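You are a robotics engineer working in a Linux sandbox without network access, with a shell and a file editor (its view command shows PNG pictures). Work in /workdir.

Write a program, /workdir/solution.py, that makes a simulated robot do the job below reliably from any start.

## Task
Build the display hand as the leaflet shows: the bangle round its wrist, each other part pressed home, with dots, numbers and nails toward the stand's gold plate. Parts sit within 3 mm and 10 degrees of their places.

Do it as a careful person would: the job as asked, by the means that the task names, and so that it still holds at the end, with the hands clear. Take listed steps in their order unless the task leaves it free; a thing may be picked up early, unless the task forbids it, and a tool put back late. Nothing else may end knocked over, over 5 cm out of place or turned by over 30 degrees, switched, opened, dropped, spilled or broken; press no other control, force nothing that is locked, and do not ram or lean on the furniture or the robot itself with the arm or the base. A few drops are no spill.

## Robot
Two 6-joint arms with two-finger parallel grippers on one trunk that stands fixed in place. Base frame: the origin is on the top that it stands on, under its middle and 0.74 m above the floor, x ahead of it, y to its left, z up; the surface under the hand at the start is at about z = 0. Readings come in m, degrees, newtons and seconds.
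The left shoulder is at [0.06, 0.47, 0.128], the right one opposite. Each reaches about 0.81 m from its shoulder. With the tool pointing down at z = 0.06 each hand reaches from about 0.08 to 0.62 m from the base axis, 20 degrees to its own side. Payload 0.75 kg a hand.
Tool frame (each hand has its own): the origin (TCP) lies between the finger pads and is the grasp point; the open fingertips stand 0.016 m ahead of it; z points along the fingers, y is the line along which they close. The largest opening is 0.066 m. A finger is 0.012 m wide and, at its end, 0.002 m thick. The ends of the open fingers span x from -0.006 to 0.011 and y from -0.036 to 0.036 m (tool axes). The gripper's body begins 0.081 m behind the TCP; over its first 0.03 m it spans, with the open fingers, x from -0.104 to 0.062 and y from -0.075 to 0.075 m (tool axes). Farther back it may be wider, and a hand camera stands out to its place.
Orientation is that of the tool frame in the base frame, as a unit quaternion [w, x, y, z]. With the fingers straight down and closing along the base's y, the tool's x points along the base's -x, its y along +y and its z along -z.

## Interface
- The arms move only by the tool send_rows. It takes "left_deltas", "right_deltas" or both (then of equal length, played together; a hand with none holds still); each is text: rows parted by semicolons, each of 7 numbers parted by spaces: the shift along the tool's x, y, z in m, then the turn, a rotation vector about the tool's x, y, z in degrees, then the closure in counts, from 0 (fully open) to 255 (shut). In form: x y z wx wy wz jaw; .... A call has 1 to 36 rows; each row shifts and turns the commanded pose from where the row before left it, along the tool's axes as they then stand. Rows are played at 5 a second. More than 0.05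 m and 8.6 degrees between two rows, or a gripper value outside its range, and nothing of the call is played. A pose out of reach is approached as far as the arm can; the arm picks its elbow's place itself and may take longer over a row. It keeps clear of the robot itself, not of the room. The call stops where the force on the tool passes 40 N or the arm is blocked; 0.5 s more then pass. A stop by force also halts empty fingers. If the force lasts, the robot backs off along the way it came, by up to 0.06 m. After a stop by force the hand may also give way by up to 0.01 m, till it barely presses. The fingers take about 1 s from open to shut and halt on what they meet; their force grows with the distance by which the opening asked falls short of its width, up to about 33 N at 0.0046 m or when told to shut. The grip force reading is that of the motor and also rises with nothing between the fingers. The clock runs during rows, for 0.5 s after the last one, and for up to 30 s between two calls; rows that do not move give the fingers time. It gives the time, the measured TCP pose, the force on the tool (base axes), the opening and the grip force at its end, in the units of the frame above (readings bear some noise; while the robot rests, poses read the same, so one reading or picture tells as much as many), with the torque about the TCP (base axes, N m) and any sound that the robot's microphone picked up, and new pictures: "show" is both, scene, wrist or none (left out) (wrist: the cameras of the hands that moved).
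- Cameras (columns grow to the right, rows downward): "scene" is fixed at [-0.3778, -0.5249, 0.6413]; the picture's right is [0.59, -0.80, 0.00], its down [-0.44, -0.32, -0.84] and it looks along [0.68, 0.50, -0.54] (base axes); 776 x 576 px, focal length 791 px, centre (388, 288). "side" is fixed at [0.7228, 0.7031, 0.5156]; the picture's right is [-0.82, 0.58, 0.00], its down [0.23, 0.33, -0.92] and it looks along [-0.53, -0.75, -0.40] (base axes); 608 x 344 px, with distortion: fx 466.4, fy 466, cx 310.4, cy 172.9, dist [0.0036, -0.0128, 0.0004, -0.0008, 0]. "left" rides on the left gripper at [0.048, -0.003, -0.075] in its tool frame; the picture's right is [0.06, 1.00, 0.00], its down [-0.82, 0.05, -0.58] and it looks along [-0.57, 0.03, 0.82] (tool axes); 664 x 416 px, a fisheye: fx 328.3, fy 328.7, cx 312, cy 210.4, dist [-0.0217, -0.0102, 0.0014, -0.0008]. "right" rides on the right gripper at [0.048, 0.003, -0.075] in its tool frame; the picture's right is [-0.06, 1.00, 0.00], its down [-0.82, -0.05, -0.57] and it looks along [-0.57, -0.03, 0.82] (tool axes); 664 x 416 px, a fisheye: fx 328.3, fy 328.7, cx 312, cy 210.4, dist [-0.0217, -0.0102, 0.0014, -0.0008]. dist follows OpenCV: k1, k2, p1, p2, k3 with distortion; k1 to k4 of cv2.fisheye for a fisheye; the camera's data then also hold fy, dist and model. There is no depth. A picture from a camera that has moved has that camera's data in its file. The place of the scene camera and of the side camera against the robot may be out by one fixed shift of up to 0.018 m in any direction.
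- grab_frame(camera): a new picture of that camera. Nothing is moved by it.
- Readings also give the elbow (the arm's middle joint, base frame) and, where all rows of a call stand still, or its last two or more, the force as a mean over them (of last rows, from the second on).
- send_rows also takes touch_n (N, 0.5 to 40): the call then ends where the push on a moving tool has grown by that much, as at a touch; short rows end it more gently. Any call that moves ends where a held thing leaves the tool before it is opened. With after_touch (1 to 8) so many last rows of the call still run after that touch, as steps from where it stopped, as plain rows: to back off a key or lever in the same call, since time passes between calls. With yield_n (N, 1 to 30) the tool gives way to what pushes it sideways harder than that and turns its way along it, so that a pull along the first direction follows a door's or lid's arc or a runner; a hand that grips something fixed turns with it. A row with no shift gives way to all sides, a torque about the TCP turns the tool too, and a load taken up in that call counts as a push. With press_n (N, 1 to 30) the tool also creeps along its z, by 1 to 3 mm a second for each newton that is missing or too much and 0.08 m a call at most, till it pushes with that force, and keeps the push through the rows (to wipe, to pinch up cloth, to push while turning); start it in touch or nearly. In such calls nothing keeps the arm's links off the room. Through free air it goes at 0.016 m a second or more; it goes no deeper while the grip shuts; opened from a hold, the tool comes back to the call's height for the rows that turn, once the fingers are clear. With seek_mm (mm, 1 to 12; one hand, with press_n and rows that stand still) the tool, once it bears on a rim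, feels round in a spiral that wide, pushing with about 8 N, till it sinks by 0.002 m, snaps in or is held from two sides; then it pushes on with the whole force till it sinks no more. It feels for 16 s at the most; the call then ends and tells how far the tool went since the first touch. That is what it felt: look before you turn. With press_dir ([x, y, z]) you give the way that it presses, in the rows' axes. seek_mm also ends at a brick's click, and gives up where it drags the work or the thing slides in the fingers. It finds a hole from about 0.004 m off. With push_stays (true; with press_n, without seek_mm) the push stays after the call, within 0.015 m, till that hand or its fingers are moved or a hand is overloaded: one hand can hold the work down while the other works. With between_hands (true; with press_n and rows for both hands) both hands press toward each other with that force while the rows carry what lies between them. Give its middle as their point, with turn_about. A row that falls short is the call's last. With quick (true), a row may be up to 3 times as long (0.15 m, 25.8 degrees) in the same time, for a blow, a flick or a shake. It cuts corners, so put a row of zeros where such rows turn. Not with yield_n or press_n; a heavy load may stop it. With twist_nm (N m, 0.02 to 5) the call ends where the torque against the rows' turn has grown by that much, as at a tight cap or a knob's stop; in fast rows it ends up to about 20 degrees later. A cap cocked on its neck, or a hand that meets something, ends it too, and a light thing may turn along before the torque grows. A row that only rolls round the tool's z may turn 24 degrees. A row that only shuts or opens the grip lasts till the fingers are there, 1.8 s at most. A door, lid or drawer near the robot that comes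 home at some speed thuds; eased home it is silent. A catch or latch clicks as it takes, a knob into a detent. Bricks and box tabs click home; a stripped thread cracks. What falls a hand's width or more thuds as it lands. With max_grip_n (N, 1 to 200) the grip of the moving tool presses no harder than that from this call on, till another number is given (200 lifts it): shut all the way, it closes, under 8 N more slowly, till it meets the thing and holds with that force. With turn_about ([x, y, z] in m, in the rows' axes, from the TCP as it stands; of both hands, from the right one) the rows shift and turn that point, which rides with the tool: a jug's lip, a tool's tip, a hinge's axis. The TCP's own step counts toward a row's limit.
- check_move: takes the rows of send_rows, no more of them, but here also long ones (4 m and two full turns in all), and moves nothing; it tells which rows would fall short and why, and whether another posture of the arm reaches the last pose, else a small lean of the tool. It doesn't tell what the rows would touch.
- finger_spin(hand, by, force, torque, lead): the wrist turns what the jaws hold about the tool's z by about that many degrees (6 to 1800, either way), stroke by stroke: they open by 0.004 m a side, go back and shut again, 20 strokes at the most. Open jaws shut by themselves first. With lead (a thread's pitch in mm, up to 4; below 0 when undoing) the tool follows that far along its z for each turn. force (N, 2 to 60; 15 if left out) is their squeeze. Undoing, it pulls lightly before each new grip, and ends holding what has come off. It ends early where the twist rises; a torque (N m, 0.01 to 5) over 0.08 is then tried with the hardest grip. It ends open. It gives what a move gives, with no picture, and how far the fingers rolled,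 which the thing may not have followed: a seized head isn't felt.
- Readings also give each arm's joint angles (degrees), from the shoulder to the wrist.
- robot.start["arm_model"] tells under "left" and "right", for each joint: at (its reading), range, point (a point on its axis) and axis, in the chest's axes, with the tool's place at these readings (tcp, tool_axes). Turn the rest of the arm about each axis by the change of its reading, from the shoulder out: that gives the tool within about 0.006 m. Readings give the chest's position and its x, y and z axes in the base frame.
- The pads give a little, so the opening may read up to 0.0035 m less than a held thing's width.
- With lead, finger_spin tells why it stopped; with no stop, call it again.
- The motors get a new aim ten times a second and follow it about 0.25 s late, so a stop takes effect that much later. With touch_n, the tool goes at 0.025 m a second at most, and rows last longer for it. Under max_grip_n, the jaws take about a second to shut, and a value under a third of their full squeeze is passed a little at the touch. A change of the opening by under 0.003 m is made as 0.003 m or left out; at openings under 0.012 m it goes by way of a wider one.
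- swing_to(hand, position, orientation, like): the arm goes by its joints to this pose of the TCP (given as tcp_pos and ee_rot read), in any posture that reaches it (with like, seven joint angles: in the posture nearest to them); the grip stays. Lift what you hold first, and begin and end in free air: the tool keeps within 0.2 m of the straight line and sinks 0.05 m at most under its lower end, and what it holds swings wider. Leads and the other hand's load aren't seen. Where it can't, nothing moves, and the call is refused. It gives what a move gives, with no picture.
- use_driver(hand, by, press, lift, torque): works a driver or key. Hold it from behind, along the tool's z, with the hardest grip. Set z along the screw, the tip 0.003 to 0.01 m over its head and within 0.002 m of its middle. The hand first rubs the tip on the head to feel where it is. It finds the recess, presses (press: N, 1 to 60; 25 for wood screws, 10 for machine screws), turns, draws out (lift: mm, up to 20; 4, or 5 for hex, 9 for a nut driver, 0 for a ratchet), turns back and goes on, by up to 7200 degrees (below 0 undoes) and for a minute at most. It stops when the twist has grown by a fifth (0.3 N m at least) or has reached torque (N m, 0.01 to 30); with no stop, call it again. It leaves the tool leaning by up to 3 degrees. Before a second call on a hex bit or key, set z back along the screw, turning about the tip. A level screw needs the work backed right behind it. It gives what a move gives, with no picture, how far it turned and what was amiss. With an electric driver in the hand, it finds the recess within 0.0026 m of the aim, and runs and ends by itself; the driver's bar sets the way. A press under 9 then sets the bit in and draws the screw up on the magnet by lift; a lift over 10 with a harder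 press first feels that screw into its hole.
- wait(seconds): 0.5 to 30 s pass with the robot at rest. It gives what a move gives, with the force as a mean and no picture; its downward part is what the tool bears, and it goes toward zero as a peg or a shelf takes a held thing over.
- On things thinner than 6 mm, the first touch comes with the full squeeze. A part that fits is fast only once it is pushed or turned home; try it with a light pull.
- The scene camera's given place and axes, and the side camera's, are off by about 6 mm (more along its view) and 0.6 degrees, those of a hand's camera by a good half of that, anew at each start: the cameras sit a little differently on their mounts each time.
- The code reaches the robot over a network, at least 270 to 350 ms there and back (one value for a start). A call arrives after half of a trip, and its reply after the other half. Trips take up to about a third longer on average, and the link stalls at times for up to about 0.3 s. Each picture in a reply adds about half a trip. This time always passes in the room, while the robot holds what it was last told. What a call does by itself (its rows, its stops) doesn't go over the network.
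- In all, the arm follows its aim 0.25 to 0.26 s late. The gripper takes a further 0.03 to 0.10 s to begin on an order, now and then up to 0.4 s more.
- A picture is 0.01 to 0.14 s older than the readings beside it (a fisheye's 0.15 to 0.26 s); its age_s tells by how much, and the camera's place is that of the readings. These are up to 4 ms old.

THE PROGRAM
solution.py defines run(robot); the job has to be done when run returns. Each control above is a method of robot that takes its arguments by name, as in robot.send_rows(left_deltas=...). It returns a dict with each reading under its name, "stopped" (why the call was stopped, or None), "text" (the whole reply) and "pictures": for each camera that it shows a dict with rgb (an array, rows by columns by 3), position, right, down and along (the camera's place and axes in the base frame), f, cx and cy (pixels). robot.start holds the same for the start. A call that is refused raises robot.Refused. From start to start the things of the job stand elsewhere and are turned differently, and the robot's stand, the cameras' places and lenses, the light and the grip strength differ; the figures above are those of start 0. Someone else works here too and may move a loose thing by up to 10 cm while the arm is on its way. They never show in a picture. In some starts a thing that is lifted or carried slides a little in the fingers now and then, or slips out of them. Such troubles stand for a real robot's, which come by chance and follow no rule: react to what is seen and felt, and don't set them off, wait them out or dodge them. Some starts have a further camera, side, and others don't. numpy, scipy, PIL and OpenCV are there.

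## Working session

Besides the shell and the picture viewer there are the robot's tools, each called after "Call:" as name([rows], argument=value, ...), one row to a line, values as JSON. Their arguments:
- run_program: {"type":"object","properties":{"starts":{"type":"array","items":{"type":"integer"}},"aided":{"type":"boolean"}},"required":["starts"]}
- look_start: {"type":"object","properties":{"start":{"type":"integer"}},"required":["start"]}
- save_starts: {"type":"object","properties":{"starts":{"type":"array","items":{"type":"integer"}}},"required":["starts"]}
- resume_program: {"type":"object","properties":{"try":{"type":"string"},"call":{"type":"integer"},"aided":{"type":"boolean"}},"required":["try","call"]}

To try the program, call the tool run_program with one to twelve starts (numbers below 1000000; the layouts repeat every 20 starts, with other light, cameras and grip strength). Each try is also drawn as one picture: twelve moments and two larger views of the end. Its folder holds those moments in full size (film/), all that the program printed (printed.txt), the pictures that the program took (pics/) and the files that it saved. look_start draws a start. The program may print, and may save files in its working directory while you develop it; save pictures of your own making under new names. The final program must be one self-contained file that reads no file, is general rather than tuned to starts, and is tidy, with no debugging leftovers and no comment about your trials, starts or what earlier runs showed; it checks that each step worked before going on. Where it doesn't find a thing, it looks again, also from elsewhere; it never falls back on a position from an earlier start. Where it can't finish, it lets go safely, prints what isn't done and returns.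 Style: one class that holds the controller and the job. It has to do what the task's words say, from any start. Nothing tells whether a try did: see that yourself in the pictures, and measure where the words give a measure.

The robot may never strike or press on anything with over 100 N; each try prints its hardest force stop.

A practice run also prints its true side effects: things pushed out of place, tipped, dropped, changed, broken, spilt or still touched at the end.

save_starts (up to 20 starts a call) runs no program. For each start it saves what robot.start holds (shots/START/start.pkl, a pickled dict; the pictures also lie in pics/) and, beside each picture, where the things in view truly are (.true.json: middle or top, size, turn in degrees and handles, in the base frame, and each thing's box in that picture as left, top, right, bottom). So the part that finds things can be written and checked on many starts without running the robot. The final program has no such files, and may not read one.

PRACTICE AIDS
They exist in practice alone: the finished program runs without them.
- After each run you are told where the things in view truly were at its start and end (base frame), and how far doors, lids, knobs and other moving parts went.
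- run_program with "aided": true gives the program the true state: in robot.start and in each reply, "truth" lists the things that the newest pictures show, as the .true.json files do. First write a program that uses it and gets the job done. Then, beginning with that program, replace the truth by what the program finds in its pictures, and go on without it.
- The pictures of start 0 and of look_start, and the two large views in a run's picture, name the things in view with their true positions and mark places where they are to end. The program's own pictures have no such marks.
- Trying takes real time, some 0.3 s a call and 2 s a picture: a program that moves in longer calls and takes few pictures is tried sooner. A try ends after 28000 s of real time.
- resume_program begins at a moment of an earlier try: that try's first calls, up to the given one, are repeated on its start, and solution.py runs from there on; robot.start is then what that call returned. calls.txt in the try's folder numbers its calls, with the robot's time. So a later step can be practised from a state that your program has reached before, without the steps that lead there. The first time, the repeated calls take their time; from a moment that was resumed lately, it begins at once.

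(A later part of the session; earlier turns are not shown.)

```bash
cd /workdir && ls && wc -l src/*.py && cat src/a_geom.py
```

```text
__pycache__
ba.py
ba1.py
ba2.py
ba4.pkl
ba5.pkl
ba6.pkl
cm.py
collect.py
crop.py
dbg.py
dev.py
exp1.py
fake.py
fk2.py
jaw.py
jl.py
kin.py
make.sh
mdl0.py
mdl1.py
mont.py
notes.py
om.py
p008.pkl
pics
prog.py
prog007.py
rect.py
replay.py
runs
shots
solution.py
src
src_old
start0
t1.py
t10.py
t11.py
t12.py
t13.py
t14.py
t15.py
t16.py
t17.py
t18.py
t19.py
t2.py
t3.py
t4.py
t5.py
t6.py
t7.py
t8.py
t9.py
tl.py
unwrap.py
v
vis.py
  156 src/a_geom.py
  227 src/b_models.py
  247 src/c_vision.py
   24 src/d_misc.py
  439 src/e_core.py
  128 src/f_find.py
  164 src/f_job.py
   50 src/g_main.py
 1435 total
"""Builds the display hand: wrist, bangle and palm with the left arm, fingers and nails with the right.

The outlines of the parts and of the jaws are matched in the hand cameras' pictures. One Kalman
filter holds where every part is and how each arm's readings differ from where it truly stands.
"""
from itertools import combinations, product
from types import SimpleNamespace as Record

import cv2
import numpy as np
from scipy.ndimage import gaussian_filter1d, uniform_filter1d
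from scipy.optimize import linear_sum_assignment
from scipy.spatial import ConvexHull
from scipy.spatial.transform import Rotation

MM = 0.001
DEG = np.pi / 180


# ---------------------------------------------------------------- rigid motions

def frame(shift=(0, 0, 0), turn=(0, 0, 0)):
    pose = np.eye(4)
    pose[:3, :3] = cv2.Rodrigues(np.array(turn, float))[0]
    pose[:3, 3] = shift
    return pose


def from_axes(axes, position):
    return frame(position, Rotation.from_matrix(np.array(axes).T).as_rotvec())


def upright(x, y, z, yaw=0.0):
    return frame((x, y, z), (0, 0, yaw))


def pointing(azimuth, tilt=0.0, roll=0.0):
    """A tool that points down, its camera looking toward the azimuth, its tip swung ahead by tilt."""
    return (frame(turn=(0, 0, azimuth)) @ frame(turn=(roll, 0, 0))
            @ frame(turn=(0, np.pi - tilt, 0)))


def inverse(pose):
    back = np.eye(4)
    back[:3, :3] = pose[:3, :3].T
    back[:3, 3] = -pose[:3, :3].T @ pose[:3, 3]
    return back


def apply(pose, points):
    return np.asarray(points) @ pose[:3, :3].T + pose[:3, 3]


def moved(pose, step):
    """The pose after a shift and a turn along its own axes."""
    return pose @ frame(step[:3], step[3:])


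def step_to(start, end):
    between = inverse(start) @ end
    return np.r_[between[:3, 3], cv2.Rodrigues(between[:3, :3])[0].ravel()]


def shifted(pose, shift):
    return frame(shift) @ pose


def adjoint(pose):
    turn, (x, y, z) = pose[:3, :3], pose[:3, 3]
    result = np.zeros((6, 6))
    result[:3, :3] = result[3:, 3:] = turn
    result[:3, 3:] = np.array([[0, -z, y], [z, 0, -x], [-y, x, 0]]) @ turn
    return result


def yaw_of(pose):
    return np.arctan2(pose[1, 0], pose[0, 0])


def wrapped(angle, period=2 * np.pi):
    return (angle + period / 2) % period - period / 2


def unit(vectors):
    return vectors / np.maximum(np.linalg.norm(vectors, axis=-1, keepdims=True), 1e-12)


def doubt(*sigmas):
    """A pose's covariance from three deviations in mm and three in degrees."""
    return np.diag(np.square(np.array(sigmas) * ([MM] * 3 + [DEG] * 3)))


# ---------------------------------------------------------------- the arms

JOINTS = [0, 1, 3, 4, 5, 6]
STIFFNESS = np.array([43.0, 265.0, 227.0, 10.0, 37.0, 10.0])  # N m per radian
LAG_RISING = np.array([0.17, -0.2, 0.1, 0.27, 0.1, 0.3]) * DEG  # command less reading
LAG_FALLING = np.array([-0.17, -1.35, -0.95, -0.27, -0.3, -0.3]) * DEG
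JOINT_ERROR = np.array([1.0, 0.7, 0.7, 3.0, 2.5, 3.0]) * DEG  # of the readings
LIGHT = np.array([1, 0, 0, 1, 1, 1])  # the joints that bear little weight
OPENING = 0.066


def chain_of(start, hand):
    """The arm's joint axes and its tool, seen from its shoulder."""
    model = start["arm_model"][hand]
    chest = from_axes(start["chest axes"], start["chest position"])
    points = apply(chest, np.array(model["point"])[JOINTS])
    shoulder = frame(points[1])
    return Record(
        shoulder=shoulder, points=points - points[1],
        axes=unit(np.array(model["axis"])[JOINTS] @ chest[:3, :3].T),
        rest=np.array(model["at"])[JOINTS] * DEG, limits=np.array(model["range"])[JOINTS] * DEG,
        tool=inverse(shoulder) @ chest @ from_axes(model["tool_axes"], model["tcp"]))


def forward(chain, joints):
    """The tool's pose from the shoulder, and its steps along its own axes for each joint."""
    link = np.eye(4)
    points, axes = [], []
    for point, axis, angle in zip(chain.points, chain.axes, joints - chain.rest):
        points.append(apply(link, point))
        axes.append(link[:3, :3] @ axis)
        hinge = frame(turn=axis * angle)
        hinge[:3, 3] = point - hinge[:3, :3] @ point
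        link = link @ hinge
    tool = link @ chain.tool
    rates = np.cross(axes, tool[:3, 3] - np.array(points))
    return tool, np.r_[(rates @ tool[:3, :3]).T, (np.array(axes) @ tool[:3, :3]).T]


def backward(chain, tool, seed=None):
    """Joint angles for a tool pose from the shoulder, elbow up; None if out of reach."""
    joints = seed
    if seed is None:
        wrist = apply(tool, (0, 0, -0.2))
        joints = np.array([chain.axes[0, 2] * np.arctan2(wrist[1], wrist[0]), 0.2, 1.4, 0, 1.4, 0])
        pose, rates = forward(chain, joints)
        joints[5] = rates[5, 5] * step_to(pose, tool)[5]
    for _ in range(14):
        pose, rates = forward(chain, joints)
        miss = step_to(pose, tool)
        if np.abs(miss).max() < 2e-5:
            return joints if seed is not None else np.r_[joints[:5], wrapped(joints[5])]
        change = np.linalg.solve(rates.T @ rates + 1e-7 * np.eye(6), rates.T @ miss)
        joints = joints + change / max(1.0, np.abs(change).max() / 0.5)
    return None


def allowed(chain, joints):
    """Away from the joints' stops, from a straight elbow and from a straight wrist."""
    return (joints is not None and joints[2] > 24 * DEG and joints[4] > 15 * DEG
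            and np.all(joints > chain.limits[:, 0] + 5 * DEG)
            and np.all(joints < chain.limits[:, 1] - 5 * DEG))
```

```bash
cd /workdir && cat src/b_models.py && cat src/d_misc.py
```

```text
# ---------------------------------------------------------------- shapes, in mm
# Every part has its origin on its seat, z up, its front toward -y and the thumb's side toward -x.

# How an edge shows, going outward: the weight of any change, then of more light, warmth and red.
CUES = np.array([[1, 0, 0, 0], [0, 1, 0, 0], [0, -1, 0, 0], [0, 0, 1, 0], [0, 0, -1, 0],
                 [0, 0, 0.7, 0.7], [0.5, 0, -0.5, -0.5]])
ANY, DARK, BRIGHT, PALE, WARM, GREEN, SKIN = range(7)
UNSEEN = -1

# A finger's length, its radii from foot to top, its nail tip's radius and its socket on the palm.
DIGITS = {
    "thumb": (30, (9.34, 8.91, 9.18, 8.47), 8.3, (-56, 0, 46)),
    "little": (34, (7.03, 6.74, 6.92, 6.41), 6.33, (31.5, 0, 84)),
    "index": (44, (7.95, 7.64, 7.96, 7.37), 7.22, (-31.5, 0, 84)),
    "ring": (50, (7.78, 7.42, 7.68, 7.06), 6.96, (10.5, 0, 84)),
    "middle": (57, (8.29, 7.96, 8.17, 7.56), 7.35, (-10.5, 0, 84)),
}
# Colours as warmth and redness, and the colour of each finger's nail on the leaflet.
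TINTS = {"black": (0.03, 0.01), "skin": (0.33, 0.05), "jade": (-0.17, -0.55), "red": (0.9, 0.85),
         "pink": (0.25, 0.58), "gold": (0.68, -0.32), "purple": (-0.15, 0.9), "teal": (-0.48, -0.52)}
POLISH = {"thumb": "red", "index": "pink", "middle": "gold", "ring": "purple", "little": "teal"}


def oval(z, a, b=None, power=2.0, x=0.0, y=0.0, corners=32):
    angle = np.arange(corners) * 2 * np.pi / corners
    circle = np.c_[np.cos(angle), np.sin(angle)]
    flat = np.sign(circle) * np.abs(circle) ** (2 / power) * (a, b or a) + (x, y)
    return np.c_[flat, np.full(corners, z)]


def oblong(z, a, b=None, x=0.0, y=0.0):
    flat = np.array([[1, 1], [-1, 1], [-1, -1], [1, -1]]) * (a, b or a) + (x, y)
    return np.c_[flat, np.full(4, z)]


def hull_of(points, skin=False):
    planes = ConvexHull(points, qhull_options="QJ").equations
    middle = (points.min(0) + points.max(0)) / 2
    return Record(planes=planes[np.unique(planes.round(3), axis=0, return_index=True)[1]],
                  corners=points, middle=middle, skin=skin,
                  radius=np.linalg.norm(points - middle, axis=1).max())


def loft(rings, cue, top=UNSEEN, foot=None, closed=False):
    """The mesh edges of a body skinned over a stack of rings; cue tells how its outline shows."""
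    rings = np.array(rings, float) * MM
    size = rings.shape[1]
    ahead = np.roll(rings, -1, 1)
    faces = unit(np.cross(ahead[1:] - rings[:-1], rings[1:] - ahead[:-1]))
    lid = np.tile([0.0, 0.0, 1.0], (1, size, 1))
    bands = np.r_[faces[-1:], faces, faces[:1]] if closed else np.r_[-lid, faces, lid]
    start, end, one, other = (np.concatenate(pair).reshape(-1, 3) for pair in (
        (rings, rings[:-1]), (ahead, rings[1:]), (bands[:-1], np.roll(faces, 1, 1)),
        (bands[1:], faces)))
    outline, crease = np.full(len(start), cue), np.full(len(start), UNSEEN)
    outline[:size] = cue if foot is None else foot
    crease[(len(rings) - 1) * size:len(rings) * size] = top
    blocks = [rings[:, np.arange(k, k + 5) % size] for k in range(0, size, 4)] if closed else [rings]
    return Record(start=start, end=end, one=one, other=other, out=one + other, outline=outline,
                  crease=crease, hulls=[hull_of(block.reshape(-1, 3), cue == SKIN) for block in blocks])


def lines(start, end, out, facing, cue):
    """Edges drawn on a face, seen from the side that it is facing."""
    count = len(start)
    facing = np.tile(np.array(facing, float), (count, 1))
    return Record(start=np.array(start) * MM, end=np.array(end) * MM, one=facing, other=facing,
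                  out=np.array(out, float), outline=np.full(count, UNSEEN),
                  crease=np.full(count, cue), hulls=[])


def patch(ring, cue):
    ahead = np.roll(ring, -1, 0)
    return lines(ring, ahead, np.cross(ahead - ring, (0, 0, 1)), (0, 0, 1), cue)


def big_peg(z):
    peg = loft([oblong(z, 10.16, 6.15), oblong(z + 14.3, 10.16, 6.15), oblong(z + 16, 8.9, 5.1)],
               BRIGHT, foot=UNSEEN)
    peg.outline[12:16] = UNSEEN
    return peg


def shape_of(*pieces):
    shape = Record(**{key: np.concatenate([getattr(piece, key) for piece in pieces]) for key in
                      ("start", "end", "one", "other", "out", "outline", "crease")})
    shape.piece = np.concatenate([np.full(len(p.start), i) for i, p in enumerate(pieces)])
    shape.hulls = [(i, hull) for i, piece in enumerate(pieces) for hull in piece.hulls]
    points = np.concatenate([shape.start + share * (shape.end - shape.start)
                             for share in (0, 0.25, 0.5, 0.75)])
    shape.cloud = points[np.unique((points / (3 * MM)).round(), axis=0, return_index=True)[1]]
    return shape


def stand_shape():
    body = [oval(z, 78.4 - inset, 56 - inset, 2.95, corners=64)
            for z, inset in ((0, 0.8), (15.4, 0), (17, 1.5), (18, 4))]
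    return shape_of(loft(body, DARK), big_peg(18), patch(oblong(18.15, 22.5, 5.6, y=-46.8), WARM))


def wrist_shape():
    body = [oval(z, a, b, 2.25, corners=40)
            for z, a, b in ((0, 27.8, 20.95), (20, 25.95, 19.2), (40, 26.2, 19.1))]
    return shape_of(loft(body, SKIN, top=BRIGHT), big_peg(40))


def bangle_shape():
    rings = [oval(6 + 6.1 * np.sin(a), 33.85 + 4.37 * np.cos(a) - 2.49 * np.sin(a) ** 2, corners=40)
             for a in np.linspace(-np.pi, np.pi, 13)]
    return shape_of(loft(rings, GREEN, closed=True))


def palm_shape():
    body = [oval(z, a, b, power, corners=40) for z, a, b, power in (
        (0, 25.7, 19, 2.33), (10, 29.4, 18.8, 2.33), (22, 34.8, 17.7, 2.57), (36, 38.7, 16, 2.81),
        (50, 41.1, 14.35, 2.81), (66, 42, 12.5, 3.8), (84, 42, 10.2, 4.74))]
    ball = [oval(z, a, b, x=x) for z, a, b, x in (
        (12, 14.2, 14.2, -27.1), (20, 16.5, 15, -35), (28, 17, 14, -43.2), (37, 13.9, 11.9, -52.1),
        (46, 10.3, 10.3, -56))]
    sockets = [patch(oblong(z - 0.4, 3.95, 3.15, x=x), DARK) for *_, (x, _, z) in DIGITS.values()]
    return shape_of(loft(body, SKIN, top=ANY), loft(ball, SKIN, top=ANY), *sockets)


def finger_shape(length, radii):
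    body = [oval(length * k / 3, radius) for k, radius in enumerate(radii)]
    upper = [oblong(length, 3.15, 2.35), oblong(length + 7.7, 3.1, 2.3)]
    lower = [oblong(-10.7, 3.6, 2.8), oblong(0, 3.7, 2.9)]
    return shape_of(loft(body, SKIN, top=ANY), loft(upper, PALE, foot=UNSEEN), loft(lower, UNSEEN))


def nail_shape(radius):
    body = [oval(0, radius - 0.1)] + [oval(12.3 + 10.5 * np.sin(a), radius * np.cos(a))
                                      for a in np.linspace(0, 1.5, 7)]
    plate = [oval(z, radius * wide, 2.05 * thick, y=1.5 - radius, corners=16) for z, wide, thick in
             zip(np.linspace(8.4, 34, 5), (0.41, 0.79, 0.74, 0.58, 0.05), (0.6, 1, 1, 0.8, 0.2))]
    return shape_of(loft(body, SKIN), loft(plate, ANY))


# The gripper in its tool frame. A jaw's sections: z, then x from and to, y from and to past the opening.
JAW = ((15.9, -2.8, 6.9, 0, 1.8), (-10, -12.3, 12.1, 2.6, 13.3), (-40, -23.3, 20, 5.7, 27),
       (-81, -30, 30, 5.7, 35))
PINCH = np.array([2.0, 0.0, 13.0]) * MM


def jaw_edges(width):
    """Tip, inner and outer edge of both jaws, as the hand's camera sees them."""
    half = width / MM / 2
    start = np.array([[5, half, 15.9], [-3.4, half + 0.2, 14.2], [11.3, half + 11.5, -6.1]])
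    end = np.array([[-0.8, half, 15.9], [-21.2, half + 5.1, -34.4], [7.2, half + 2.4, 14.6]])
    out = np.array([[0, -1, 0], [0, -1, 0], [1, 1, 1]])
    return shape_of(*(lines(start * flip, end * flip, out * flip, (0, 0, 0), DARK)
                      for flip in ((1, 1, 1), (1, -1, 1))))


def jaw_shadow(width, side):
    """A jaw's outline with a rim round it, for leaving it out of the picture."""
    corners = np.array([[-30, 6.6, -62], [-3.2, -0.6, 16.5], [7.6, -0.6, 16.5], [7.6, 2.2, 16.5],
                        [12.8, 14, -9.5], [14, 24, -23], [20, 90, -52], [-10, 90, -90]])
    return (corners + (0, width / MM / 2, 0)) * (1, side, 1) * MM


def gripper_hulls(width):
    half = width / MM / 2
    jaw = np.array([(x, half + y, z) for z, *span in JAW for x in span[:2] for y in span[2:]])
    boxes = [np.array(list(product(*span)), float) for span in (
        ((-104, 62), (-75, 75), (-170, -81)), ((30, 70), (-25, 25), (-90, -62)))]
    return [hull_of(points * MM) for points in (jaw, jaw * (1, -1, 1), *boxes)]


def mark_of(centre, size, beside, facing, cue, strength):
    """A mark that tells a part's front: points on it and on either side of it."""
    points = np.array(list(product(*[np.linspace(-1, 1, 5)] * 3))) * size + centre
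    return Record(points=np.array([points, points + beside, points - beside]) * MM,
                  facing=np.array(facing), cue=cue, strength=strength)


def part_list():
    """For each part: its looks, what it goes on and where, how deep, and where it is pinched."""
    parts = {}

    def add(name, kind, shape, tint, spots, mark, floor, host=None, seat=(0, 0, 0), depth=0,
            pinches=(), width=0):
        parts[name] = Record(
            kind=kind, shape=shape, tint=np.array(TINTS[tint]), spots=np.array(spots) * MM, mark=mark,
            floor=floor * MM, host=host, seat=frame(np.array(seat) * MM), depth=depth * MM,
            pinches=np.array(pinches) * MM, width=width * MM)

    add("stand", "stand", stand_shape(), "black", oval(18, 62, 32, corners=8),
        mark_of((0, -46.8, 18), (7, 3, 0), (33, 0, 0), (0, 0, 1), WARM, 0.13), 0)
    add("wrist", "wrist", wrist_shape(), "skin", oval(30, 19, 12, corners=6),
        mark_of((0, -19.6, 28), (2, 0, 2), (9, 0, 0), (0, -1, 0), WARM, 0.13), 4,
        "stand", (0, 0, 18), 16, [(0, 0, 45.5)], 12.3)
    add("bangle", "bangle", bangle_shape(), "jade", oval(6, 33.85, corners=8), None, 4,
        "stand", (0, 0, 18), 56, [(0, 33.85, 7.8), (0, -33.85, 7.8)], 8.7)
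    add("palm", "palm", palm_shape(), "skin", [(0, 0, 20), (-25, 0, 60), (25, 0, 60), (-48, 0, 33)],
        None, 4, "wrist", (0, 0, 40), 16, [(0, 0, 72)], 24)
    for name, (length, radii, _, socket) in DIGITS.items():
        add(name, "finger", finger_shape(length, radii), "skin", [(0, 0, 3), (0, 0, length / 3)],
            mark_of((0, -radii[0] + 0.4, 8), (2.5, 0, 2.8), (0, 0, 6.3), (0, -1, 0), DARK, 0.07), 17,
            "palm", socket, 11, [(0, 0, length - 9), (0, 0, length - 5)], 2 * radii[3] + 0.3)
    for name, (length, _, radius, _) in DIGITS.items():
        add(name + " nail", "nail", nail_shape(radius), POLISH[name],
            [(x, 1 - radius, z) for x in (-1.5, 1.5) for z in (22, 27)], None, 4,
            name, (0, 0, length), 8, [(0, 0, 8.5)], 2 * radius + 0.4)
    return parts


def rests_of(part):
    """The poses in which a part may stand, seen from the table beneath it."""
    turns = {"stand": range(0, 360, 15), "wrist": range(0, 180, 20), "palm": range(0, 360, 15),
             "nail": range(0, 360, 45)}.get(part.kind, [90])
    return [upright(0, 0, part.floor, turn * DEG) for turn in turns]


def grasps_of(part):
    """The poses that the jaws may take on a part, each with how awkward it is."""
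    tilts, rolls = (0, 6, 12, 19, 26, 34), (0,)
    azimuths = range(0, 360, 15) if part.kind in ("finger", "nail") else (0, 180)
    if part.kind == "palm":
        rolls = (0, -7, 7)
    for pinch, azimuth, tilt, roll in product(part.pinches, azimuths, tilts, rolls):
        awkward = ((tilt - 5) / 20) ** 2 + abs(roll) / 3 + (pinch[2] - part.pinches[0, 2]) / (5 * MM)
        if part.kind == "bangle":
            roll = -20 * np.sign(pinch[1]) * np.cos(azimuth * DEG)
        yield awkward, frame(pinch) @ pointing(azimuth * DEG, tilt * DEG, roll * DEG) @ frame(-PINCH)


# ---------------------------------------------------------------- readings and distances

def tool_reading(reply, hand):
    turn = Rotation.from_quat(np.roll(reply[hand + "_ee_rot"], -1))
    return frame(reply[hand + "_tcp_pos"], turn.as_rotvec())


def camera_reading(picture):
    return from_axes([picture[key] for key in ("right", "down", "along")], picture["position"])


def clearance(pose, bulk, cloud):
    """The least distance of convex bodies at a pose from a cloud of points and from the trays."""
    least = 0.05
    for hull, place in bulk:
        place = pose @ place
        near = cloud[np.sum((cloud - apply(place, hull.middle)) ** 2, 1) < (hull.radius + least) ** 2]
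        if len(near):
            depth = apply(inverse(place), near) @ hull.planes[:, :3].T + hull.planes[:, 3]
            least = min(least, depth.max(1).min())
        least = min(least, apply(place, hull.corners)[:, 2].min() - FLOOR)
    return least
```

```bash
cd /workdir && cat src/e_core.py
```

```text
# ---------------------------------------------------------------- the job

FLOOR = 4 * MM
ROOM = 15 * MM
WOBBLE = doubt(0.4, 0.4, 0.4, 0.15, 0.15, 0.15)
SHAPE_ERROR = doubt(0.15, 0.15, 0.2, 0.25, 0.25, 0.4)
GAP = 5 * MM
# The jaws' play on each side before the grip and after it.
SPARE = {"wrist": (7 * MM, 3 * MM), "bangle": (3.5 * MM, 2.2 * MM), "palm": (7 * MM, 4 * MM),
         "finger": (6 * MM, 2.5 * MM), "nail": (6 * MM, 2.5 * MM)}
LIFT = 17 * MM
UP = np.array([0.0, 0.0, 1.0])
U = np.array([MM] * 3 + [DEG] * 3)  #dbg
TRUNK = np.concatenate([oval(z, radius, x=x, corners=16) for z, radius, x in (
    (20, 47, 0), (50, 47, 0), (80, 40, 0), (110, 30, -5), (150, 25, -15), (190, 25, -25))]) * MM


class Builder:
    def __init__(self, robot):
        self.robot = robot
        self.parts = part_list()
        self.arms = {}
        self.nodes = {}
        self.cov = np.zeros((0, 0))
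        self.found = set()
        self.last_seen = {}
        self.built = []
        for hand in ("left", "right"):
            self.set_up(hand, robot.start)

    def set_up(self, hand, start):
        chain = chain_of(start, hand)
        arm = self.arms[hand] = Record(
            chain=chain, joints=chain.rest, bias=np.zeros(6), anchored=False, load=None, snapped=False,
            rising=LAG_RISING.copy(), falling=LAG_FALLING.copy(), opening=OPENING,
            mount=inverse(tool_reading(start, hand)) @ camera_reading(start["pictures"][hand]))
        self.place(hand + " base", None, chain.shoulder, doubt(4, 4, 2, 0.5, 0.5, 0.5))
        self.place(hand + " joints", hand + " base", None, np.diag(JOINT_ERROR ** 2))
        self.place(hand + " tool", hand + " joints", np.eye(4), WOBBLE)
        self.place(hand + " camera", hand + " tool", arm.mount, doubt(3.5, 3.5, 3.5, 0.5, 0.5, 0.5))
        self.place(hand + " jaws", hand + " tool", frame((1.05 * MM, 0.15 * MM, -0.27 * MM)),
                   doubt(0.4, 0.4, 0.4, 0.25, 0.25, 0.25))
        self.take_in(hand, start)

    # ------------------------------------------------------------ where things are

    def place(self, name, parent, pose, spread):
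        """Enters a frame afresh, with its pose on its parent and the doubt about that."""
        if name not in self.nodes:
            self.nodes[name] = Record(slot=slice(len(self.cov), len(self.cov) + 6))
            self.cov = np.pad(self.cov, (0, 6))
        node = self.nodes[name]
        node.parent, node.pose = parent, pose
        self.cov[node.slot] = self.cov[:, node.slot] = 0
        self.cov[node.slot, node.slot] = spread

    def loosen(self, name, spread):
        slot = self.nodes[name].slot
        self.cov[slot, slot] += spread

    def trace(self, name):
        """A frame's pose in the room, and its steps for each unknown of the filter."""
        if name is None:
            return np.eye(4), np.zeros((6, len(self.cov)))
        node = self.nodes[name]
        pose, own = node.pose, np.eye(6)
        if pose is None:
            arm = self.arms[name.split()[0]]
            pose, own = forward(arm.chain, arm.joints + arm.bias)
        above, rates = self.trace(node.parent)
        rates = adjoint(inverse(pose)) @ rates
        rates[:, node.slot] += own
        return above @ pose, rates

    def between(self, origin, name):
        """The same as seen from another frame."""
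        (start, start_rates), (end, end_rates) = self.trace(origin), self.trace(name)
        pose = inverse(start) @ end
        return pose, end_rates - adjoint(inverse(pose)) @ start_rates

    def pose(self, name, origin=None):
        return self.between(origin, name)[0]

    def hang(self, name, parent):
        """Lets a frame ride on another one from now on."""
        node = self.nodes[name]
        change = np.eye(len(self.cov))
        node.pose, change[node.slot] = self.between(parent, name)
        node.parent = parent
        self.cov = change @ self.cov @ change.T

    def spin(self, name, angle):
        """Turns the frame of a thing that looks alike both ways about its own z."""
        node, turn = self.nodes[name], upright(0, 0, 0, angle)
        node.pose = node.pose @ turn
        self.cov[node.slot] = adjoint(inverse(turn)) @ self.cov[node.slot]
        self.cov[:, node.slot] = self.cov[:, node.slot] @ adjoint(inverse(turn)).T

    def fuse(self, origin, name, fit, error=SHAPE_ERROR):
        """Takes in a measurement of one frame's pose as seen from another."""
        done = np.zeros(len(self.cov))
        for _ in range(2):
            pose, rates = self.between(origin, name)
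            spread = rates @ self.cov @ rates.T + error
            gain = self.cov @ rates.T @ np.linalg.inv(np.eye(6) + fit.info @ spread)
            change = gain @ (fit.pull + fit.info @ (step_to(pose, fit.at) + rates @ done)) - done
            done += change
            for key, node in self.nodes.items():
                if node.pose is None:
                    self.arms[key.split()[0]].bias += change[node.slot]
                else:
                    node.pose = moved(node.pose, change[node.slot])
        self.cov -= gain @ fit.info @ rates @ self.cov
        self.cov = (self.cov + self.cov.T) / 2

    def known(self):
        """The parts whose places are known: those found, unless what they sit on is lost."""
        return [name for name in self.parts
                if name in self.found and ("stand" in self.found or name not in self.built)]

    # ------------------------------------------------------------ looking

    def photograph(self, hand):
        arm = self.arms[hand]
        picture = self.robot.grab_frame(camera=hand)["pictures"][hand]
        self.stand_at(hand, camera_reading(picture) @ inverse(arm.mount))
        view = view_of(picture)
        view.hand, view.camera = hand, hand + " camera"
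        self.dbg_view(view, picture)  #dbg
        fit = None if arm.load else self.fitted(view, hand + " jaws", shape=jaw_edges(arm.width))
        if fit is not None and fit.quality > 0.5:
            self.fuse(view.camera, hand + " jaws", fit)
        jaws = self.pose(hand + " jaws", view.camera)
        for side in (1, -1):
            corners = project(view, apply(jaws, jaw_shadow(arm.width, side)))
            cv2.fillPoly(view.hidden, [corners.round().astype(np.int32)], 1)
        arm.view = view
        return view

    def in_the_way(self, view, name):
        return [(self.parts[other].shape, self.pose(other, view.camera))
                for other in self.known() if other != name]

    def fitted(self, view, name, slack=0, shape=None):
        """Matches a thing where it is expected, allowing for some more doubt than the filter has."""
        pose, rates = self.between(view.camera, name)
        return match(view, shape or self.parts[name].shape, pose,
                     rates @ self.cov @ rates.T + SHAPE_ERROR + slack,
                     [] if shape else self.in_the_way(view, name))

    def slack(self, name):
        """How a thing may have shifted unnoticed: in the jaws, on its peg or on the table."""
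        parent = self.nodes[name].parent
        if parent is None:
            return doubt(5, 5, 0.5, 0.5, 0.5, 5)
        if parent in self.parts:
            return doubt(3, 3, 3, 4, 4, 0) if name == "bangle" else doubt(0.3, 0.3, 4, 1, 1, 0)
        return self.in_jaws(name, doubt(3, 0.3, 4, 3 if name == "bangle" else 1, 7, 4))

    def in_jaws(self, name, spread):
        """A doubt given along the jaws' axes at their tips, as a doubt about the held part."""
        carry = adjoint(inverse(self.nodes[name].pose) @ frame(PINCH))
        return carry @ spread @ carry.T

    def see(self, view, name):
        """True if a part shows about where it is expected, False if not, None if it is out of sight."""
        fit = self.fitted(view, name)
        if fit is not None and fit.quality < 0.8:
            other = self.fitted(view, name, self.slack(name))
            if other is not None and other.count > 35 and other.quality > max(fit.quality + 0.12, 0.58):
                self.note('  shifted', name, '%.2f -> %.2f' % (fit.quality, other.quality), step_to(self.pose(name, view.camera), other.pose) / U)  #dbg
                self.loosen(name, self.slack(name))
                fit = other
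        self.dbg_fit(view, name, fit)  #dbg
        if fit is not None and fit.quality > 0.5:
            self.fuse(view.camera, name, fit)
            return True
        return None if fit is None or fit.count < 30 else False

    def look(self, hand, *needed):
        """Updates all that a hand's camera sees. A needed part that isn't there counts as lost."""
        view = self.photograph(hand)
        for name in self.known():
            if self.see(view, name) is False and name in needed:
                self.found.remove(name)
                raise RuntimeError(f"the {name} is not where it was")
        return view

    # ------------------------------------------------------------ moving

    def stand_at(self, hand, tool):
        """Notes the arm's pose. Part of its error is new after a move, the more the longer that was."""
        arm, node = self.arms[hand], self.nodes[hand + " tool"]
        joints = backward(arm.chain, inverse(arm.chain.shoulder) @ tool, arm.joints)
        if joints is None:
            return
        kept = np.exp(-np.linalg.norm(joints - getattr(arm, "before", joints)))
        node.pose = moved(np.eye(4), kept * step_to(np.eye(4), node.pose))
        self.cov[node.slot] *= kept
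        self.cov[:, node.slot] *= kept
        self.cov[node.slot, node.slot] += (1 - kept ** 2) * WOBBLE
        arm.joints = arm.before = joints

    def take_in(self, hand, reply):
        arm = self.arms[hand]
        arm.joints = np.array(reply[hand + "_joint angles"])[JOINTS] * DEG
        arm.width = reply[hand + "_width"]
        arm.force = np.array(reply[hand + "_wrist_force"])
        arm.snapped |= "snap" in (reply.get("heard") or "")
        self.stand_at(hand, tool_reading(reply, hand))
        if reply["stopped"] or not arm.anchored:
            arm.asked, arm.anchored = arm.joints, False
        if reply["stopped"] or reply.get("heard"): self.note('  !', reply["stopped"], reply.get("heard"), 'F', arm.force, 'w %.1f' % (arm.width / MM))  #dbg
        if arm.load and arm.opening == 0 and arm.width < 0.4 * self.parts[arm.load].width:
            self.last_seen[arm.load] = self.pose(arm.load)
            self.found.remove(arm.load)
            arm.load = None
            raise RuntimeError("it slipped out of the jaws")

    def jaws_at(self, hand, joints):
        arm = self.arms[hand]
        base, tool, jaws = (self.nodes[f"{hand} {key}"].pose for key in ("base", "tool", "jaws"))
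        return base @ forward(arm.chain, joints + arm.bias)[0] @ tool @ jaws

    def joints_for(self, hand, pose, seed=None):
        """The readings at which the jaws truly stand at a pose; None if that is out of reach."""
        arm = self.arms[hand]
        base, tool, jaws = (self.nodes[f"{hand} {key}"].pose for key in ("base", "tool", "jaws"))
        joints = backward(arm.chain, inverse(base) @ pose @ inverse(tool @ jaws),
                          None if seed is None else seed + arm.bias)
        return None if joints is None else joints - arm.bias

    def reaches(self, hand, pose, seed=None):
        joints = self.joints_for(hand, pose, seed)
        return joints if allowed(self.arms[hand].chain, joints) else None

    def swing(self, hand, joints):
        """Goes to joint angles by the robot's own path; after that the command is known exactly."""
        arm = self.arms[hand]
        asked = joints + (arm.rising + arm.falling) / 2
        tool = arm.chain.shoulder @ forward(arm.chain, asked)[0]
        reply = self.robot.swing_to(
            hand=hand, position=tool[:3, 3].tolist(), like=np.insert(asked / DEG, 2, 0).tolist(),
            orientation=np.roll(Rotation.from_matrix(tool[:3, :3]).as_quat(), 1).tolist())
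        arm.asked, arm.anchored = asked, True
        self.take_in(hand, reply)

    def send(self, hand, commands, **options):
        """Plays joint commands as rows, with the jaws at the arm's opening."""
        arm = self.arms[hand]
        count = int(np.clip(round(255 * (1 - arm.opening / OPENING)), 0, 255))
        rows, last = [], forward(arm.chain, arm.asked)[0]
        for command in commands:
            step = step_to(last, forward(arm.chain, command)[0])
            pieces = int(max(np.linalg.norm(step[:3]) / 0.047, np.linalg.norm(step[3:]) / (8.2 * DEG)))
            for joints in np.linspace(arm.asked, command, pieces + 2)[1:]:
                tool = forward(arm.chain, joints)[0]
                step = step_to(last, tool) / [1, 1, 1, DEG, DEG, DEG]
                rows.append(" ".join(f"{value:.6f}" for value in step) + f" {count}")
                last = tool
            arm.asked = command
        for first in range(0, len(rows), 36):
            reply = self.robot.send_rows(**{hand + "_deltas": "; ".join(rows[first:first + 36])},
                                         **options)
            self.take_in(hand, reply)
            if reply["stopped"]:
                return False
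        return True

    def drive(self, hand, path, push=None):
        """Follows a path of joint angles. Each command leads its joint by what friction and weight
        take from it; in free air that lead is learned. A push adds what bends the joints to a force."""
        arm = self.arms[hand]
        lead, last, way = arm.asked - arm.joints, arm.joints, np.zeros(6)
        if push is not None:
            lead = np.clip(lead, arm.falling, arm.rising)
        commands = []
        for joints in path:
            going = np.abs(joints - last) > 0.015 * DEG
            way, last = np.where(going, np.sign(joints - last), way), np.where(going, joints, last)
            lead = np.select([way > 0, way < 0], [arm.rising, arm.falling], lead)
            commands.append(joints + lead)
        if push is not None:
            commands = np.array(commands) + push
        done = self.send(hand, list(commands) + [commands[-1]])
        if done and push is None:
            lag = arm.asked - arm.joints
            for known, side in ((arm.rising, 1), (arm.falling, -1)):
                known += (way == side) * 0.7 * np.clip(lag - known, -0.7 * DEG, 0.7 * DEG)
        return done

    def eased(self, start, end, pace):
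        """Shares of a move from rest to rest, one for each row."""
        step = step_to(start, end)
        rows = 1 + int(1.5 * max(np.linalg.norm(step[:3]) / pace, np.linalg.norm(step[3:]) / (7 * DEG)))
        return (1 - np.cos(np.linspace(0, np.pi, rows + 1)[1:])) / 2

    def line(self, hand, poses, pace=0.012):
        """Joint angles that take the jaws in straight lines through poses."""
        joints, start, path = self.arms[hand].joints, self.pose(hand + " jaws"), []
        for end in poses:
            for share in self.eased(start, end, pace):
                joints = self.joints_for(hand, moved(start, share * step_to(start, end)), joints)
                if joints is None:
                    raise RuntimeError("a move leads out of reach")
                path.append(joints)
            start = end
        return path

    def go(self, hand, *poses, pace=0.012):
        if not self.drive(hand, self.line(hand, poses, pace)):
            raise RuntimeError("the hand met something")

    def nudge(self, hand, name, goal):
        """Makes up for what a frame on the jaws falls short sideways. Shoulder and elbow stick and
        slip in steps of millimetres, so only the light joints take part."""
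        arm, weights = self.arms[hand], 1 / np.sqrt(np.diag(doubt(0.2, 0.2, 3, 1, 1, 0.8)))
        for _ in range(4):
            pose, rates = self.trace(name)
            miss = step_to(pose, goal)
            self.note('  miss', name, miss / U, 'F', arm.force)  #dbg
            if np.hypot(*miss[:2]) < 0.45 * MM and np.abs(miss[3:]).max() < 1.2 * DEG:
                return
            rates = rates[:, self.nodes[hand + " joints"].slot] * LIGHT
            change = np.linalg.lstsq(rates * weights[:, None], miss * weights, rcond=None)[0]
            if not self.drive(hand, [arm.joints + change * (np.abs(change) > 0.04 * DEG)]):
                raise RuntimeError("the hand met something")

    def settle(self, hand, name, goal):
        """Brings a frame that rides on the jaws to a pose."""
        for _ in range(3):
            miss = step_to(self.pose(name), goal)
            if np.linalg.norm(miss[:2]) < 2 * MM and abs(miss[2]) < 1.7 * MM and (
                    np.abs(miss[3:]).max() < 1.5 * DEG):
                break
            self.go(hand, goal @ self.pose(hand + " jaws", name))
        self.nudge(hand, name, goal)

    def grip(self, hand, opening):
        arm = self.arms[hand]
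        arm.opening = opening
        self.send(hand, [arm.asked])

    # ------------------------------------------------------------ keeping clear

    def obstacles(self, without=None):
        """Points on the robot's trunk and on all parts; a lost one counts where it was last seen."""
        self.last_seen.update({name: self.pose(name) for name in self.known()})
        return np.concatenate([TRUNK] + [apply(pose, self.parts[name].shape.cloud)
                                         for name, pose in self.last_seen.items() if name != without])

    def bulk(self, width, name=None, held=None):
        """The convex bodies that move with the jaws, each with its pose on them."""
        bodies = [(hull, np.eye(4)) for hull in gripper_hulls(width)]
        if name:
            bodies += [(hull, held) for _, hull in self.parts[name].shape.hulls]
        return bodies

    def load_of(self, hand, width):
        """The same for a hand as it is: with what it holds, or else with the jaws at a width."""
        name = self.arms[hand].load
        if name is None:
            return self.bulk(width)
        return self.bulk(self.parts[name].width, name, self.pose(name, hand + " jaws"))

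    def way_out(self, hand, pose, bulk, cloud):
        """Poses that lead the jaws in straight lines from this one into free air; None if none do."""
        joints = self.reaches(hand, pose)
        least = min(clearance(pose, bulk, cloud) - 1 * MM, 2.5 * MM)
        homeward = self.arms[hand].chain.shoulder[:3, 3] - pose[:3, 3]
        around = sorted(unit(np.array([(np.cos(a), np.sin(a), 0.3) for a in np.arange(12) * np.pi / 6])),
                        key=lambda way: -way @ homeward)
        for rise in range(0, 60, 4):
            start = shifted(pose, UP * rise * MM)
            if joints is None or clearance(start, bulk, cloud) < least:
                return None
            for way in [UP, -pose[:3, 2]] + around if rise % 12 == 0 else []:
                for distance in np.arange(4, 100, 4) * MM:
                    there = shifted(start, way * distance)
                    room = clearance(there, bulk, cloud)
                    if room < least or room >= ROOM:
                        break
                if room >= ROOM and all(self.reaches(hand, p, joints) is not None for p in (start, there)):
                    return [start, there] if rise else [there]
        return None

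    def outside(self, hand, pose):
        """The way out from a pose for the jaws as they are."""
        arm = self.arms[hand]
        way = self.way_out(hand, pose, self.load_of(hand, arm.opening), self.obstacles(arm.load))
        return way or [shifted(pose, UP * 30 * MM)]

    def travel(self, hand, goal):
        """Moves through free air to a pose of the jaws, round whatever stands between."""
        arm = self.arms[hand]
        if not arm.anchored:
            self.swing(hand, arm.joints)
        bulk, cloud = self.load_of(hand, max(arm.width, arm.opening)), self.obstacles(arm.load)
        ends = [(self.pose(hand + " jaws"), arm.joints), (goal, self.reaches(hand, goal))]
        if ends[1][1] is None:
            raise RuntimeError("a place is out of reach")
        least = min([clearance(pose, bulk, cloud) for pose, _ in ends] + [ROOM]) - 2 * MM
        detours = []
        for pose, joints in ends:
            home = unit((arm.chain.shoulder[:3, 3] - pose[:3, 3]) * (1, 1, 0))
            axes = np.array([home, np.cross(UP, home), UP]) * MM
            stops = [self.reaches(hand, shifted(pose, shift @ axes), joints) for shift in np.array([
                (0, 0, 30), (0, 0, 70), (0, 0, 130), (60, 0, 30), (110, 0, 70), (30, 80, 20),
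                (30, -80, 20), (100, 100, 30), (100, -100, 30)])]
            detours.append([joints] + [stop for stop in stops if stop is not None])
        routes = [(arm.joints, first, second, ends[1][1]) for first, second in product(*detours)]
        routes.sort(key=lambda route: np.linalg.norm(np.diff(route, axis=0)[:, :3], axis=1).sum())
        free = {}

        def leg_is_free(leg, start, end, spare):
            key = (leg, start.tobytes(), end.tobytes())
            if key not in free:
                steps = 2 + int(np.abs((end - start) * (1, 1, 1, 0.4, 0.4, 0.2)).max() / (1.2 * DEG))
                free[key] = all(
                    clearance(self.jaws_at(hand, start + share * (end - start)), bulk, cloud)
                    >= least + spare * min(share, 1 - share, 0.25) * 4 for share in np.linspace(0, 1, steps))
            return free[key]

        for route in routes:
            legs = list(zip(route, route[1:]))
            spare = min(15 * MM, np.abs(route[2] - route[1])[:3].max() * 0.03)
            if all(leg_is_free(k, *legs[k], spare * (k == 1)) for k in (0, 2, 1)):
                break
        else:
            raise RuntimeError("no free way")
        path = []
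        for start, end in legs:
            if np.any(start != end):
                rows = 2 + int(1.4 * np.abs((end - start) / (5, 6, 7, 8, 8, 8)).max() / DEG)
                path += [start + (end - start) * (1 - np.cos(a)) / 2
                         for a in np.linspace(0, np.pi, rows + 1)[1:]]
        if not self.drive(hand, path):
            raise RuntimeError("the hand met something")
```

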